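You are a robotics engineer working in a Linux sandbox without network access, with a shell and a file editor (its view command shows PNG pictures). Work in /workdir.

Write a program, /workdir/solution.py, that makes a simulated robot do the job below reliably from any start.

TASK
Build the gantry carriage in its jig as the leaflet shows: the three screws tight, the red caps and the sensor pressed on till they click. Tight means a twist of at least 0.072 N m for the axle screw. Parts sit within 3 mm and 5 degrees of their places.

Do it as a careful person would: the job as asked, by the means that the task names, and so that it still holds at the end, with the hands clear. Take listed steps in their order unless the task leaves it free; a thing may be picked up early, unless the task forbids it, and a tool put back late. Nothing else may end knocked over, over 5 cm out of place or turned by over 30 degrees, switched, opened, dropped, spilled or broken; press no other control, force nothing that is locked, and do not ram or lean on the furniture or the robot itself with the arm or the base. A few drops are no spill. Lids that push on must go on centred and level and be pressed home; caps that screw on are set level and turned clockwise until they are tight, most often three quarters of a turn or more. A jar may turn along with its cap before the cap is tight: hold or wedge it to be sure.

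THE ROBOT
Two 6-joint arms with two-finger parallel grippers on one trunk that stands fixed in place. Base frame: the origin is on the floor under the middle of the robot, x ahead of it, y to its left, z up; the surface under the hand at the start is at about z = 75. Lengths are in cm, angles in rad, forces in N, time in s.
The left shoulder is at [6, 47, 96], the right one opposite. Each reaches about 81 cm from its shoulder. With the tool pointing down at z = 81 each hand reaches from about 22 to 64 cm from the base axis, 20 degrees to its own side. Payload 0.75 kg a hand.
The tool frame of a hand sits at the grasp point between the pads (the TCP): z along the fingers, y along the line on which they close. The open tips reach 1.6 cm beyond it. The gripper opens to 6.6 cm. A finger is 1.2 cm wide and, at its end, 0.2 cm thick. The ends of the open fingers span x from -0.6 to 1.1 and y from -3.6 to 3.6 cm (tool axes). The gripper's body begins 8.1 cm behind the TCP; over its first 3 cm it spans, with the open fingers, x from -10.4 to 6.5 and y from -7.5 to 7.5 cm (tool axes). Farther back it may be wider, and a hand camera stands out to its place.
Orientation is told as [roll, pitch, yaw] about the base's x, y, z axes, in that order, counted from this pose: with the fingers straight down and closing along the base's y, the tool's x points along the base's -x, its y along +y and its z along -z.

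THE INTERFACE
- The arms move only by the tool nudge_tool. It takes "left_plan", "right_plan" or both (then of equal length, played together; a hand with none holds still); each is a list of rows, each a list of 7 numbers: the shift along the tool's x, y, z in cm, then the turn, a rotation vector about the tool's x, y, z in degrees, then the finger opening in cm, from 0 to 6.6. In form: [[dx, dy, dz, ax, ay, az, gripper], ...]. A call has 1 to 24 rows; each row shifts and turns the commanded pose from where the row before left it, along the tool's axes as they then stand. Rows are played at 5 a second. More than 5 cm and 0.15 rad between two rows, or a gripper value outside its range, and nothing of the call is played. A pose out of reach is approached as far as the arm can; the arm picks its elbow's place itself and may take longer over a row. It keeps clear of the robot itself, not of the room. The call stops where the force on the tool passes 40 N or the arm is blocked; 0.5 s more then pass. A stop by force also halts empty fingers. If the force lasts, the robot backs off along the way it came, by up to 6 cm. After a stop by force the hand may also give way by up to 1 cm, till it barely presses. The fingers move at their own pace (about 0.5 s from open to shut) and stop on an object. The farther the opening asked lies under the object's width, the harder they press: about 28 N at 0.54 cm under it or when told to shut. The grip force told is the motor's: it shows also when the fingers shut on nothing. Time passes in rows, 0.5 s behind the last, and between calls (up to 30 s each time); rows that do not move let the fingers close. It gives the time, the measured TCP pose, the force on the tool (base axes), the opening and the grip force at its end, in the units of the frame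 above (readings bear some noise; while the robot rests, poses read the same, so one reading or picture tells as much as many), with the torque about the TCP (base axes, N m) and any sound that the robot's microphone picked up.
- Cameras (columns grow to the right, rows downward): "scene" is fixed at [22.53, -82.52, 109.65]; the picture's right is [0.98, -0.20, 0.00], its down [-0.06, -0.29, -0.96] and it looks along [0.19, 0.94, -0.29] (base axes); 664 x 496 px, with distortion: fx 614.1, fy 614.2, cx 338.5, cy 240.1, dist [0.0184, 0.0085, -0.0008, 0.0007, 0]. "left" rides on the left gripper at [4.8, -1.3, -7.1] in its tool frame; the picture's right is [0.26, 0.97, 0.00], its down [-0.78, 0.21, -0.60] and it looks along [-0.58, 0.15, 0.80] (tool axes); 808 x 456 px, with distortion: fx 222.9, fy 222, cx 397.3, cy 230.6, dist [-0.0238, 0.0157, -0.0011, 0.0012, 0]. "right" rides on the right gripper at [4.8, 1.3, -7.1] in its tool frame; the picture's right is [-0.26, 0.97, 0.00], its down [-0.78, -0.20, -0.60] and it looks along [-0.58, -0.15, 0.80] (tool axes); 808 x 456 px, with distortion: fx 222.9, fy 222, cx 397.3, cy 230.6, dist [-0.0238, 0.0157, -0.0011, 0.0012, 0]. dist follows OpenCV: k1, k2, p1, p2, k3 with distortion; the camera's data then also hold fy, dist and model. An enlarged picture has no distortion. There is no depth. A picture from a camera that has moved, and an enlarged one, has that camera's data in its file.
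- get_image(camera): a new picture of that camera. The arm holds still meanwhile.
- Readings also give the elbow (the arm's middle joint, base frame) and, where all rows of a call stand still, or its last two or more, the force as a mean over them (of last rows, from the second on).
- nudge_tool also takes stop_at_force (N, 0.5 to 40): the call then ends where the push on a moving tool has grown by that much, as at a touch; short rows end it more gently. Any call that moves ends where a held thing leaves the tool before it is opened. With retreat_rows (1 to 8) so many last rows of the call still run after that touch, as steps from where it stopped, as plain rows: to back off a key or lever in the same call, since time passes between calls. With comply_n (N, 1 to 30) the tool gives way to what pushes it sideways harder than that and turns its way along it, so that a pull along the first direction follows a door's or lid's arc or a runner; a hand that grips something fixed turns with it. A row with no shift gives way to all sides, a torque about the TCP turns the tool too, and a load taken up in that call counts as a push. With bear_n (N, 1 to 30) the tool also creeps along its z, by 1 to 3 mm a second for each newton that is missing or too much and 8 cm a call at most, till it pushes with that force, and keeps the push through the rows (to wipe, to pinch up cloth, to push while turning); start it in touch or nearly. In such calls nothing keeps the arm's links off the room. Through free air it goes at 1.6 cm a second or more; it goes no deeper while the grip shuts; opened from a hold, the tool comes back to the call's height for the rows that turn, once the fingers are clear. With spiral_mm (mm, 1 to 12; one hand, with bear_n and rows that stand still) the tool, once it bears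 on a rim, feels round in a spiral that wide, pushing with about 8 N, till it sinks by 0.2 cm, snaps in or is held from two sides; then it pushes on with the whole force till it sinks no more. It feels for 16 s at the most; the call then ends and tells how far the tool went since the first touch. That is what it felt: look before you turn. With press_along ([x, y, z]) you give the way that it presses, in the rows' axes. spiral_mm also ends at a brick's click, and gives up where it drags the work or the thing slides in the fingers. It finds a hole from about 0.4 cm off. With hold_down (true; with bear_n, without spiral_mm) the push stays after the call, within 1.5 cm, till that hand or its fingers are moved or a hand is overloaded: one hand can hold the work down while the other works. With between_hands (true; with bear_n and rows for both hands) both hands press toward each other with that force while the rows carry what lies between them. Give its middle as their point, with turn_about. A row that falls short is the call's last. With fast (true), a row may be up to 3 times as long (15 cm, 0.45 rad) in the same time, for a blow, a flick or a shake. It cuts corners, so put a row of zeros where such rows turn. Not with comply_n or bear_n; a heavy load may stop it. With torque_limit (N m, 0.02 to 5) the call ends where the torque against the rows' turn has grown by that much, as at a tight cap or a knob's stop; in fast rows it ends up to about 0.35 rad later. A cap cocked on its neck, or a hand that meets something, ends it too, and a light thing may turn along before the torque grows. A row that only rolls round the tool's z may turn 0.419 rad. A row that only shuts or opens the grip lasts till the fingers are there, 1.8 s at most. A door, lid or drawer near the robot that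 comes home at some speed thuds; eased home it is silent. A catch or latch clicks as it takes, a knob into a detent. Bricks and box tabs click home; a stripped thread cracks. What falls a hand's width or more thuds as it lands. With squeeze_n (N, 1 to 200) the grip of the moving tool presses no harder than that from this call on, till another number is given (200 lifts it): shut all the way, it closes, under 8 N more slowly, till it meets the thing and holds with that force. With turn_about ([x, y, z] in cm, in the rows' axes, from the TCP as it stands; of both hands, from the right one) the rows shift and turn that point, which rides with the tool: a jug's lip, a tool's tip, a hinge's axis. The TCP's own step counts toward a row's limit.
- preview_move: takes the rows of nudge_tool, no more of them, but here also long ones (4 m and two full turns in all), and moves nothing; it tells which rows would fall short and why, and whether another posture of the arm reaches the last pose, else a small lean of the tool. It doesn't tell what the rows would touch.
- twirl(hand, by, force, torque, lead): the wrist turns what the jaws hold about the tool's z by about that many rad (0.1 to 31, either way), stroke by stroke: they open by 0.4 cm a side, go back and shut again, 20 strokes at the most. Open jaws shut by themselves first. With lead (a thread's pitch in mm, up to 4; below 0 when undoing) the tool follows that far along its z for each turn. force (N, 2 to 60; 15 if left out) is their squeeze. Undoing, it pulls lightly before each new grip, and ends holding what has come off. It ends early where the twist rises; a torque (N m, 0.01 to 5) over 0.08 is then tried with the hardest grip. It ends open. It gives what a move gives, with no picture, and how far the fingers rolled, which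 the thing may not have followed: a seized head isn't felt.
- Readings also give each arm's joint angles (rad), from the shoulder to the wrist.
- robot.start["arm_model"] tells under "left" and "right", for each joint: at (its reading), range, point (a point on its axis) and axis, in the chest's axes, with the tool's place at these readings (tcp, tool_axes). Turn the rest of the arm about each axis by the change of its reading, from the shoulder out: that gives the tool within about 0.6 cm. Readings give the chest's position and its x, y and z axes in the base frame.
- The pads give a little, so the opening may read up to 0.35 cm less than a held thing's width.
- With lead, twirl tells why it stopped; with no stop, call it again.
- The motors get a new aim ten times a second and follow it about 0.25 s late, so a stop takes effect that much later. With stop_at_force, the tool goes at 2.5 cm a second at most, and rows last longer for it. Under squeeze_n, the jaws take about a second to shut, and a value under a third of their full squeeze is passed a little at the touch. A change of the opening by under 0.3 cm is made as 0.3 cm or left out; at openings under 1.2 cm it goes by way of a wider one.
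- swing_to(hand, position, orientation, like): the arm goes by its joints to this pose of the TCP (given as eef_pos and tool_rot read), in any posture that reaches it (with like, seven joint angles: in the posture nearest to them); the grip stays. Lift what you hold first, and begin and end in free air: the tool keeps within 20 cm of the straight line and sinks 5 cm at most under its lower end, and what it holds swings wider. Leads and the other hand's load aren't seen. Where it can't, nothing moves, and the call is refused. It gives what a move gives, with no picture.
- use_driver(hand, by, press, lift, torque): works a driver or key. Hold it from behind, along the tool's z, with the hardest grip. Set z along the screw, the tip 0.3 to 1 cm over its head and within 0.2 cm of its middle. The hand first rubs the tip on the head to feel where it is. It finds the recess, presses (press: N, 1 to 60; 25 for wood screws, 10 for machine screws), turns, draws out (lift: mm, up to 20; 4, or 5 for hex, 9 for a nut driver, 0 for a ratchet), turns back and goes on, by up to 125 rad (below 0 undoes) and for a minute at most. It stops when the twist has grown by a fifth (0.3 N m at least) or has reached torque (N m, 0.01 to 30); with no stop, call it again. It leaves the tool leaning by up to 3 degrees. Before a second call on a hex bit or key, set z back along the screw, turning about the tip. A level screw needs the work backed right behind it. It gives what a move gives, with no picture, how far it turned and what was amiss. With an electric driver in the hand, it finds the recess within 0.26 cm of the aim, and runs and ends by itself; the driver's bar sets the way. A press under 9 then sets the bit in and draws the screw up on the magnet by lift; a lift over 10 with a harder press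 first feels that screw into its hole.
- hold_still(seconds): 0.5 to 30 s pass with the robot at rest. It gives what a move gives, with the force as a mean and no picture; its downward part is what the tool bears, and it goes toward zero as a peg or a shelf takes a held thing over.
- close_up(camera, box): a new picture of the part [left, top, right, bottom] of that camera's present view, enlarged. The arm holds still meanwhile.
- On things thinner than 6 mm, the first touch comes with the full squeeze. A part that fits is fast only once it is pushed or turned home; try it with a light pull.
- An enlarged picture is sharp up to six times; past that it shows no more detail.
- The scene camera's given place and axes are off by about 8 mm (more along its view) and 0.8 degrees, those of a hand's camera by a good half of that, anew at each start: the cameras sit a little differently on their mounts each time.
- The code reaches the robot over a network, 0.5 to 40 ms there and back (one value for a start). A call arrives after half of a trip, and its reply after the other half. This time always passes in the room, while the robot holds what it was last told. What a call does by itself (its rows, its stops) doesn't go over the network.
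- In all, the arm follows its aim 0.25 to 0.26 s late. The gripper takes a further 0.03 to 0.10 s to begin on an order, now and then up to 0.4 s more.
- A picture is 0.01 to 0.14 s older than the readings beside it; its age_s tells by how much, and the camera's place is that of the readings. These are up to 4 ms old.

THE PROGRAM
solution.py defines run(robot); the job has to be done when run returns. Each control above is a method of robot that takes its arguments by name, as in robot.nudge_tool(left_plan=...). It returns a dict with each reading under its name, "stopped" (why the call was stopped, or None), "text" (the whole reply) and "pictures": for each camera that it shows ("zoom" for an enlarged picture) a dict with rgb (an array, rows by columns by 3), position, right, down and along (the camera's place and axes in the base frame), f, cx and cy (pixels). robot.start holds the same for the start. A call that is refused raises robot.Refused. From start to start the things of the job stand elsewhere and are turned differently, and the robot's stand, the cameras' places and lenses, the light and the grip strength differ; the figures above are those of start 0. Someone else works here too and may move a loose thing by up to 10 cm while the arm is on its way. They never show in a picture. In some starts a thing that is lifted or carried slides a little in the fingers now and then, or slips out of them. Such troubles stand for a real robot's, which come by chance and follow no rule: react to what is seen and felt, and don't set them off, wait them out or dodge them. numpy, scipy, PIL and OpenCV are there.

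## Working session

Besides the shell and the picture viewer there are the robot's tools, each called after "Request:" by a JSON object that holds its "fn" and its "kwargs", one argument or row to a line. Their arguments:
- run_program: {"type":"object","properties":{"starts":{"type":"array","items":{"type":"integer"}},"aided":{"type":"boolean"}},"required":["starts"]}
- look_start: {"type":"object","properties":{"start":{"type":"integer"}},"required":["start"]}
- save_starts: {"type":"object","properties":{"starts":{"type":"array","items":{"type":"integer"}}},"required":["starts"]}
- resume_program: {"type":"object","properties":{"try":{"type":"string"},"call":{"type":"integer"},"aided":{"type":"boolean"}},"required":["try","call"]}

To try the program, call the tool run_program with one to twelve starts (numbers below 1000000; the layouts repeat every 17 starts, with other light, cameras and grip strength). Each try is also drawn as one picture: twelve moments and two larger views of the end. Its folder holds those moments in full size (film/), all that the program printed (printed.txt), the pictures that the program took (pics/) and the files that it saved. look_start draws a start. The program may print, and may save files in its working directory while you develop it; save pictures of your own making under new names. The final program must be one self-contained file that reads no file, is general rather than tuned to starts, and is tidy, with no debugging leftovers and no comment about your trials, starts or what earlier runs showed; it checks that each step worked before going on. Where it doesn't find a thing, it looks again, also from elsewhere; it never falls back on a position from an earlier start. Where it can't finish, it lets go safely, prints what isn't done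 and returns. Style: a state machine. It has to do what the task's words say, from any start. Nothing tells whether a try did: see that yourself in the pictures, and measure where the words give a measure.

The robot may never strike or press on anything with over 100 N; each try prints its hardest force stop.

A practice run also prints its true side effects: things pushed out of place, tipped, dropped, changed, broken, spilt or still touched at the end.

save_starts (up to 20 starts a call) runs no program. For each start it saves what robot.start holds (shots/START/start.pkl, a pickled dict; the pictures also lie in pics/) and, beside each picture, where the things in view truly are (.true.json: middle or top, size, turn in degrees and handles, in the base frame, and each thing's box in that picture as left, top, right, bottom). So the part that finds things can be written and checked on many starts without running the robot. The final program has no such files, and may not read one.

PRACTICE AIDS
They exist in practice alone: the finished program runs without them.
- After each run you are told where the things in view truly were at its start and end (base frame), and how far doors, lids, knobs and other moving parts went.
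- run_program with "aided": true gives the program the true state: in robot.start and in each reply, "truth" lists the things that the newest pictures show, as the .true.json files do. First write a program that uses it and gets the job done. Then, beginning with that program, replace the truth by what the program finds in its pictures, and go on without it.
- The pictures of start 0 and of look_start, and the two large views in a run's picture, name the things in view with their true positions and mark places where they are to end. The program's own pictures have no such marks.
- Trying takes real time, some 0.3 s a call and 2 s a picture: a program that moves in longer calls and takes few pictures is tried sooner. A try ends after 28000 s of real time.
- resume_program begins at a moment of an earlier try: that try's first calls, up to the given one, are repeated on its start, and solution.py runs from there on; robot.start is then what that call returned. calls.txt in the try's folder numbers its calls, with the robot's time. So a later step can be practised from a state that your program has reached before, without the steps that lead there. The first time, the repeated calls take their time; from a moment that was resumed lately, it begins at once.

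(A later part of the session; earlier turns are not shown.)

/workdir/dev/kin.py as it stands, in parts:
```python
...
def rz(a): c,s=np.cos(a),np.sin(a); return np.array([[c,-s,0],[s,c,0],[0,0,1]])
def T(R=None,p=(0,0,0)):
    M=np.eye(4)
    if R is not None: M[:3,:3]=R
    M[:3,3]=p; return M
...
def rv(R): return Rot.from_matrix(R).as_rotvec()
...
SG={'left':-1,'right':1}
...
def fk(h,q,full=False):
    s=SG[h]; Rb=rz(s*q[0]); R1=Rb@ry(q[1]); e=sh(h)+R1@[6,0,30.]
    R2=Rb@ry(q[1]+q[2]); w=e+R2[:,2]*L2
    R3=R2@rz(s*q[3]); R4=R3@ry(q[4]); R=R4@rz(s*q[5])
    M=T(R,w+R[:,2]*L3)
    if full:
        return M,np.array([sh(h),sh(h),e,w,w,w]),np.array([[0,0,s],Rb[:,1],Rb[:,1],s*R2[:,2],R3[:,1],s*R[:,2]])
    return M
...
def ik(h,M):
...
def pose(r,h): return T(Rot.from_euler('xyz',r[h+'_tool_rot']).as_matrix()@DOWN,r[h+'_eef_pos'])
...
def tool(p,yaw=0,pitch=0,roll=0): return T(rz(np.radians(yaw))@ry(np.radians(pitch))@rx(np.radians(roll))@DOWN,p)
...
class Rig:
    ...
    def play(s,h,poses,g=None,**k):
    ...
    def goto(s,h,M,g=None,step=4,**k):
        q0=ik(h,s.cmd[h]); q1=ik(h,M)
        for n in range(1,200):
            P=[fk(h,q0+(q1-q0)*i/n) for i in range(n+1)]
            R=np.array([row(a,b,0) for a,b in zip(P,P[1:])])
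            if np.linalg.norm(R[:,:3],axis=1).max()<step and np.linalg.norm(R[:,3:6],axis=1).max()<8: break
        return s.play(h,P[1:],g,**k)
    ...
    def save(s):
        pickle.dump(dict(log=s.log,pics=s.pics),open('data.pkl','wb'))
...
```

```bash
cd /workdir; cat > dev/an4.py <<'EOF'
from kin import *
np.set_printoptions(precision=1,suppress=True,linewidth=250,sign=' ')
import sys
from PIL import Image, ImageDraw
D=pickle.load(open('runs/007_start0/data.pkl','rb')); L=D['log'][-60:]; h='right'
Q=[];C=[];F=[]
for _,A,r in L:
    M=pose(r,h); q=ik(h,M); qc=ik(h,A); Q.append(q);C.append(qc); Z=rz(-q[0]); F.append(np.r_[Z@r[h+'_contact_force'],Z@r[h+'_ft_torque']*100])
Q,C,F=map(np.array,(Q,C,F)); R=(Q-C)*1e3
for j in range(6):
    A=np.c_[F,np.ones(len(F))]; x=np.linalg.lstsq(A,R[:,j],rcond=None)[0]; print(j,np.round(x,2),R[:,j].std(),(R[:,j]-A@x).std())
im=Image.new('RGB',(1500,1200),'white'); d=ImageDraw.Draw(im)
for j in range(6):
    m=C[:,j].mean()
    for X,c in ((C,'blue'),(Q,'red')):
        P=[(20+24*k,100+200*j-(X[k,j]-m)*2500) for k in range(60)]; d.line(P,c)
        for p in P: d.ellipse([p[0]-2,p[1]-2,p[0]+2,p[1]+2],c)
im.save('v/a.png')
for h,A,r in D['log'][:32]:
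    M=pose(r,h); print(h,r['time_s'],(M[:3,3]-A[:3,3])*10,rv(M[:3,:3]@A[:3,:3].T)*1e3,(ik(h,M)-ik(h,A))*1e3,r[h+'_contact_force'])
EOF
python3 dev/an4.py
```

```text
0 [-0.   4.5 -0.6 -0.   0.2  0.1  0.8] 4.917331628345037 3.598272659682893
1 [ 0.6  0.1 -4.3 -0.2  0.   0.1  9.7] 10.450986312265625 5.444397641219236
2 [ -0.4   0.8  -0.8   0.2   0.1  -0.1 -10.4] 12.069003313681392 11.413022967319293
3 [ 0.  -0.   0.   0.3 -0.  -0.1 -1.4] 2.9733003226695067 2.128547370854841
4 [-0.2 -0.3 -1.  -0.1  0.2  0.1  4. ] 7.271150411857317 6.7961432003205005
5 [-0.1 -0.1 -0.7 -0.1  0.  -0.5 -1.6] 4.866485503946118 2.4277821976501364
left 2.3 [ 0.2 -1.3 -0.9] [-16.  -2.   3.] [-8.5 -3.1  5.2 14.4 -9.4 -4.1] [3.9, -2.0, 2.9]
right 4.7 [ 0.1  3.9  0.2] [ 13.6   4.5  15.2] [  3.9   4.1  -4.1  14.5   1.7 -14.3] [4.9, 1.7, 1.3]
right 6.2 [ 4.7  3.4  4. ] [ 12.3 -10.7   1. ] [  3.8  -3.9 -13.4  14.2   8.1  -6.4] [1.0, 1.1, 2.8]
right 7.3 [ 4.6  3.1  3.1] [ 12.2 -10.8  -1. ] [  2.5  -1.7 -11.7  15.3   4.4  -7.3] [1.5, 0.8, 3.3]
right 8.6 [ 3.9  2.5  2.6] [17.3 -5.5  3.5] [ -3.    2.1 -12.6  19.    9.6 -19.5] [0.4, 1.0, 1.5]
right 10.0 [ 3.6  2.2  2.5] [16.5 -6.   4.5] [ -3.4   1.3 -11.3  17.9   8.8 -20.2] [0.6, 0.1, 1.2]
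right 11.3 [ 3.7  2.   2.4] [15.6 -6.5  3.5] [ -3.6   1.4 -11.1  17.2   7.7 -19.1] [0.5, 0.5, 1.1]
right 12.7 [ 3.7  1.8  2.3] [14.6 -4.9  6. ] [ -3.4   2.8 -12.6  15.    9.6 -19.5] [0.5, -1.1, 0.8]
right 14.3 [-1.7 -1.4 -5.6] [15.7 14.8 -1.7] [-19.1   5.5  14.7  18.6  -8.5 -21.5] [0.5, -1.6, -3.8]
left 16.1 [-5.6 -1.3 -1.3] [-11.   12.    2.1] [ 0.2 -9.9 17.1 14.3  1.1 -0.4] [-6.3, 1.4, -2.4]
left 17.4 [-0.9 -5.5  2.8] [-12.6  -8.8   1.3] [  8.4 -10.4   4.6  12.7  -6.3   2.7] [1.0, -0.3, 2.3]
left 18.5 [-0.9 -5.7  1.8] [-12.6  -8.8   1.3] [ 8.9 -8.5  5.4 12.9 -9.   2.9] [0.9, -0.7, 2.6]
left 19.8 [-1.2 -6.   1.6] [-15.5  -6.8  -1.9] [ 8.6 -7.8  5.4 15.4 -8.1 -2.1] [-0.3, -1.1, 2.5]
left 21.4 [-1.3 -5.7  1.2] [-15.5  -4.8  -1.9] [ 7.7 -6.4  5.1 15.6 -7.1 -3.1] [-0.6, -0.2, 1.8]
left 22.7 [-1.7 -5.5  1.2] [-13.5  -2.8  -2.4] [ 8.2 -6.1  5.  14.2 -5.  -2.1] [-1.1, -0.9, 1.6]
left 24.1 [-2.3 -5.1  0.7] [-11.6   0.2  -1.9] [ 8.1 -5.   5.8 13.2 -3.5 -1.1] [-2.6, -0.3, 1.5]
left 25.4 [-3.3  2.7 -6.8] [-10.   24.   -1.9] [-13.1   4.7  17.3  16.6  -1.7 -18.2] [0.5, 0.5, -3.9]
right 28.0 [ 2.7  4.1  1.9] [17.3 -9.8 -1.9] [ 2.4 -1.1 -6.8 18.4 -3.9 -4.4] [0.6, 1.9, 1.8]
right 29.1 [ 2.5  4.   1.4] [ 17.4 -10.8   0.1] [ 2.1 -1.6 -4.5 18.4 -6.9 -6.6] [2.2, 1.1, 2.5]
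right 30.2 [ 2.   3.8  0.8] [17.2 -7.8  0.1] [ 1.4 -0.2 -3.5 18.5 -6.3 -7.4] [1.9, 0.0, 1.4]
right 31.3 [ 1.9  3.8  0.7] [15.1 -6.   0. ] [ 3.   1.1 -4.3 16.4 -4.6 -4.7] [1.4, 0.9, 2.0]
right 34.3 [ 1.3  3.4 -0.1] [17.  -3.7 13.3] [ -0.2   1.4  -1.5  19.   -6.3 -22.5] [2.7, 0.3, 0.5]
right 35.4 [ 1.2  3.3 -0.2] [17.  -3.7 11.3] [ -0.6   1.2  -1.   18.9  -6.6 -20.8] [3.3, 1.9, 0.7]
right 36.5 [ 0.8  3.3 -0.2] [20.9 -1.5  4.2] [ -3.7   1.2  -1.1  23.6  -4.6 -19.2] [-1.2, 1.2, 1.2]
right 37.6 [ 0.8  3.3 -0.2] [19.9 -1.6  2.2] [ -2.8   1.3  -1.2  22.4  -4.4 -15.8] [-1.4, 1.1, 0.7]
right 42.8 [ 1.1  3.  -0.6] [19.  -3.8 -8.3] [-3.2  1.9 -0.2 21.  -7.7 -4.8] [1.9, 0.2, 0.7]
right 43.9 [ 1.1  2.5 -0.6] [19.  -3.8 -8.3] [-5.3  1.7 -0.  21.  -7.7 -6.9] [0.0, -0.7, 0.8]
right 45.1 [ 0.6  2.1 -0.8] [14.7 -0.  -6.4] [-3.6  3.1 -0.5 16.7 -4.4 -5.1] [-1.4, -0.4, 0.2]
right 46.2 [ 0.5  2.1 -0.8] [14.7  0.  -4.4] [-3.5  2.7 -0.1 16.7 -4.4 -7. ] [0.1, -0.6, 0.1]
right 49.3 [-0.1  1.2  3. ] [-0.8 -1.9 12.7] [  2.9   3.8 -17.2  -3.7  13.   -9.6] [-9.1, -12.9, -1.1]
right 50.1 [ 0.8  2.7  6.5] [ 8.4 -9.5  8.7] [  3.2  -5.  -13.9  -3.4   6.5  -5. ] [1.3, 1.4, 2.3]
right 50.8 [ 1.9  2.4  5.1] [ 5.9 -5.7 11.1] [  0.9   2.8 -23.6  -2.7  12.7  -9.8] [-1.8, -2.1, 1.8]
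```

View /workdir/v/a.png

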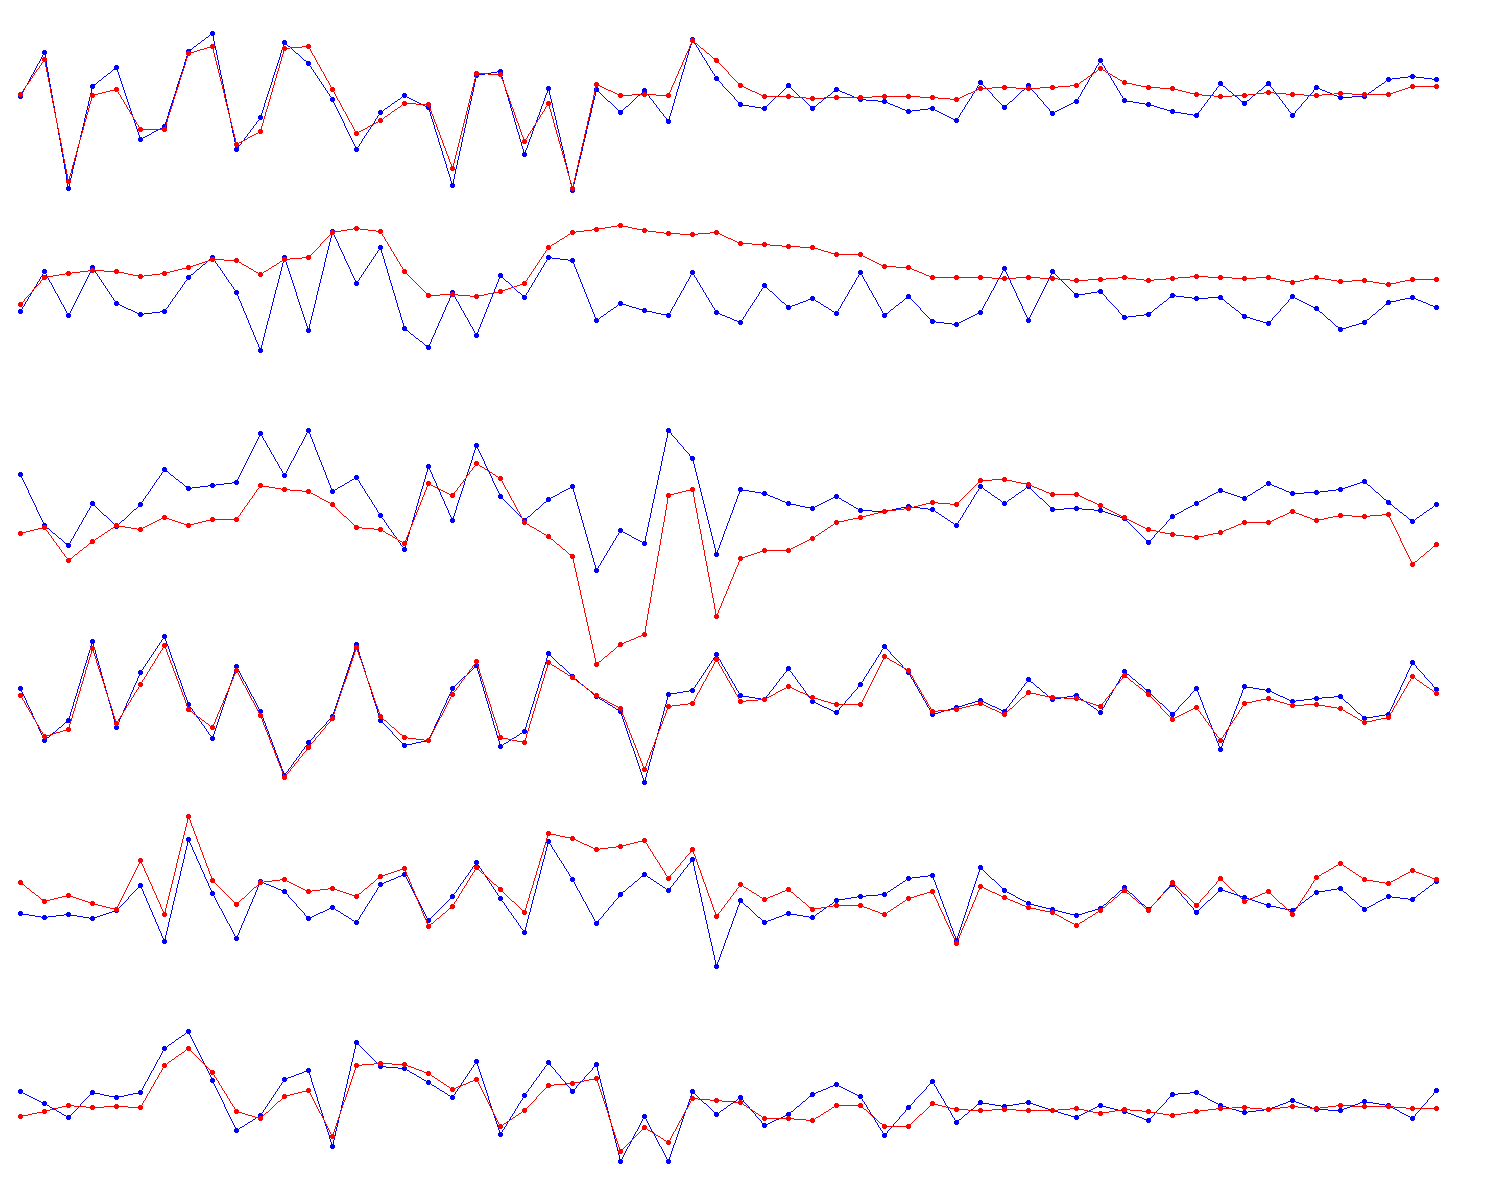

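```bash
cd /workdir; cat > solution.py <<'EOF'
import sys; sys.path.insert(0,'/workdir/dev')
from kin import *
np.set_printoptions(precision=2,suppress=True,linewidth=200)
def run(robot):
    g=Rig(robot)
    g.goto('left',tool([25,40,108],0))
    h='right'; M=tool([38,-5,86],50,10)
    r=robot.swing_to(hand=h,position=[38,-5,86],orientation=[0,float(np.radians(10)),float(np.radians(50))]); print(r['text'])
    g.cmd[h]=M; g.r=r
    q0=ik(h,M); g.log=[]
    for j in (1,2,0,4):
        for d in list(range(0,40,4))+list(range(40,-40,-4))+list(range(-40,1,4)):
            g.play(h,[fk(h,q0+np.eye(6)[j]*d*1e-3)])
    for d in ([0,0,2],[0,0,-2],[0,0,0],[1.2,1.5,0],[-1.2,-1.5,0],[0,0,0]):
        for k in range(8): g.play(h,[T(None,d)@M])
    for d in list(range(0,15))+list(range(15,-15,-1))+list(range(-15,1)):
        g.play(h,[T(None,[0,0,d/10])@M])
    print(robot.preview_move(right_plan=[[0,0,0,0,0,0,6.6]])['text'])
    g.save()
EOF
cat > dev/plotq.py <<'EOF'
from kin import *
import sys,glob
from PIL import Image, ImageDraw
D=pickle.load(open(glob.glob('runs/'+sys.argv[1]+'*/data.pkl')[0],'rb')); L=D['log']
if len(sys.argv)>3: L=L[int(sys.argv[2]):int(sys.argv[3])]
Q=[];C=[];F=[]
for h,A,r in L:
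    M=pose(r,h); q=ik(h,M); qc=ik(h,A); Q.append(q);C.append(qc); Z=rz(-SG[h]*q[0]); F.append(np.r_[Z@r[h+'_contact_force'],Z@r[h+'_ft_torque']*100])
Q,C,F=map(np.array,(Q,C,F)); n=len(Q)
im=Image.new('RGB',(1800,1400),'white'); d=ImageDraw.Draw(im); s=1760/n
for j in range(6):
    m=np.median(C[:,j]); d.line([0,100+190*j,1800,100+190*j],'gray')
    for X,c in ((C,'blue'),(Q,'red')):
        P=[(20+s*k,100+190*j-(X[k,j]-m)*2000) for k in range(n)]; d.line(P,c)
        for p in P: d.ellipse([p[0]-1,p[1]-1,p[0]+1,p[1]+1],c)
for j,c in enumerate(('red','green','blue')): d.line([(20+s*k,1280-F[k,j]*6) for k in range(n)],c)
im.save('v/a.png')
EOF
```

```text
(no output)
```

Request:
{"fn": "run_program", "kwargs": {
  "starts": [0],
  "aided": true
}}

```text
start 0: the program ran to its end; ended at 200 s after 276 calls; force stops 0; side effects: none; picture: runs/008_start0/film.png
truly, at the start (base frame, cm): round spacer middle [55.0, -5.9, 75.5], turned -25.0 degrees; round spacer middle [23.6, 1.4, 75.5], turned 62.0 degrees; hexagon spacer middle [45.6, 23.1, 75.5], turned 127.0 degrees; round spacer middle [52.0, 10.8, 75.5], turned 9.0 degrees; round spacer middle [37.6, 21.7, 75.5], turned -128.0 degrees; hexagon spacer middle [37.7, 13.6, 75.5], turned -111.0 degrees; guide wheel middle [56.5, -0.2, 75.5], turned 72.0 degrees; guide wheel middle [54.5, 32.7, 75.5], turned 161.0 degrees; guide wheel middle [34.5, 42.1, 75.5], turned 52.0 degrees; tool plate middle [28.4, 22.1, 76.6], turned -91.0 degrees; belt idler middle [32.5, -26.4, 75.7], turned -123.0 degrees; belt idler middle [36.9, -11.9, 75.7], turned 161.0 degrees; axle screw middle [49.8, -12.3, 75.3], turned -17.0 degrees; axle screw middle [31.9, -10.8, 75.3], turned 104.0 degrees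; axle screw middle [27.5, -23.8, 75.3], turned -41.0 degrees; idler cap middle [46.5, 17.0, 75.5], turned 5.0 degrees
truly, at the end (base frame, cm): round spacer middle [23.6, 1.4, 75.5], turned 62.0 degrees; hexagon spacer middle [45.6, 23.1, 75.5], turned 127.0 degrees; round spacer middle [52.0, 10.8, 75.5], turned 9.0 degrees; round spacer middle [37.6, 21.7, 75.5], turned -128.0 degrees; hexagon spacer middle [37.7, 13.6, 75.5], turned -111.0 degrees; guide wheel middle [56.5, -0.2, 75.5], turned 72.0 degrees; guide wheel middle [54.5, 32.7, 75.5], turned 161.0 degrees; guide wheel middle [34.5, 42.1, 75.5], turned 52.0 degrees; tool plate middle [28.4, 22.1, 76.6], turned -91.0 degrees; belt idler middle [32.5, -26.4, 75.7], turned -123.0 degrees; belt idler middle [36.9, -11.9, 75.7], turned 161.0 degrees; axle screw middle [31.9, -10.8, 75.3], turned 104.0 degrees; axle screw middle [27.5, -23.8, 75.3], turned -41.0 degrees; idler cap middle [46.5, 17.0, 75.5], turned 5.0 degrees; idler cap middle [35.0, -35.3, 75.5], turned 151.0 degrees; home sensor middle [26.7, 7.2, 75.8], turned -54.0 degrees
time_s: 3.7
left_eef_pos: [24.97, 39.88, 107.88]
left_tool_rot: [-0.016, 0.0, 0.003]
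left_contact_force: [3.1, -2.3, 3.1]
left_ft_torque: [0.05, -0.03, 0.06]
left_width: 6.6
left_grip_force: 0.0
left_joint angles: [0.346, -0.52, 0.0, 1.995, 0.014, 1.662, 0.349]
left_elbow: [-3.11, 50.31, 125.0]
right_eef_pos: [37.91, -5.7, 85.02]
right_tool_rot: [-0.005, 0.204, 0.859]
right_contact_force: [-8.4, -10.6, -0.1]
right_ft_torque: [-0.12, -0.02, -0.11]
right_width: 6.6
right_grip_force: 0.1
right_joint angles: [0.911, 0.878, 0.0, 0.895, 0.005, 1.574, 0.051]
right_elbow: [22.51, -25.81, 110.61]
chest position: [0.01, 0.01, 96.01]
chest axes: [[1.0, 0.0, 0.0], [0.0, 1.0, 0.0], [0.0, 0.0, 1.0]]
every row is in reach
```

```bash
cd /workdir; cat runs/008*/printed.txt; python3 dev/plotq.py 008
```

```text
time_s: 3.7
left_eef_pos: [24.97, 39.88, 107.88]
left_tool_rot: [-0.016, 0.0, 0.003]
left_contact_force: [3.1, -2.3, 3.1]
left_ft_torque: [0.05, -0.03, 0.06]
left_width: 6.6
left_grip_force: 0.0
left_joint angles: [0.346, -0.52, 0.0, 1.995, 0.014, 1.662, 0.349]
left_elbow: [-3.11, 50.31, 125.0]
right_eef_pos: [37.91, -5.7, 85.02]
right_tool_rot: [-0.005, 0.204, 0.859]
right_contact_force: [-8.4, -10.6, -0.1]
right_ft_torque: [-0.12, -0.02, -0.11]
right_width: 6.6
right_grip_force: 0.1
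right_joint angles: [0.911, 0.878, 0.0, 0.895, 0.005, 1.574, 0.051]
right_elbow: [22.51, -25.81, 110.61]
chest position: [0.01, 0.01, 96.01]
chest axes: [[1.0, 0.0, 0.0], [0.0, 1.0, 0.0], [0.0, 0.0, 1.0]]
every row is in reach
```

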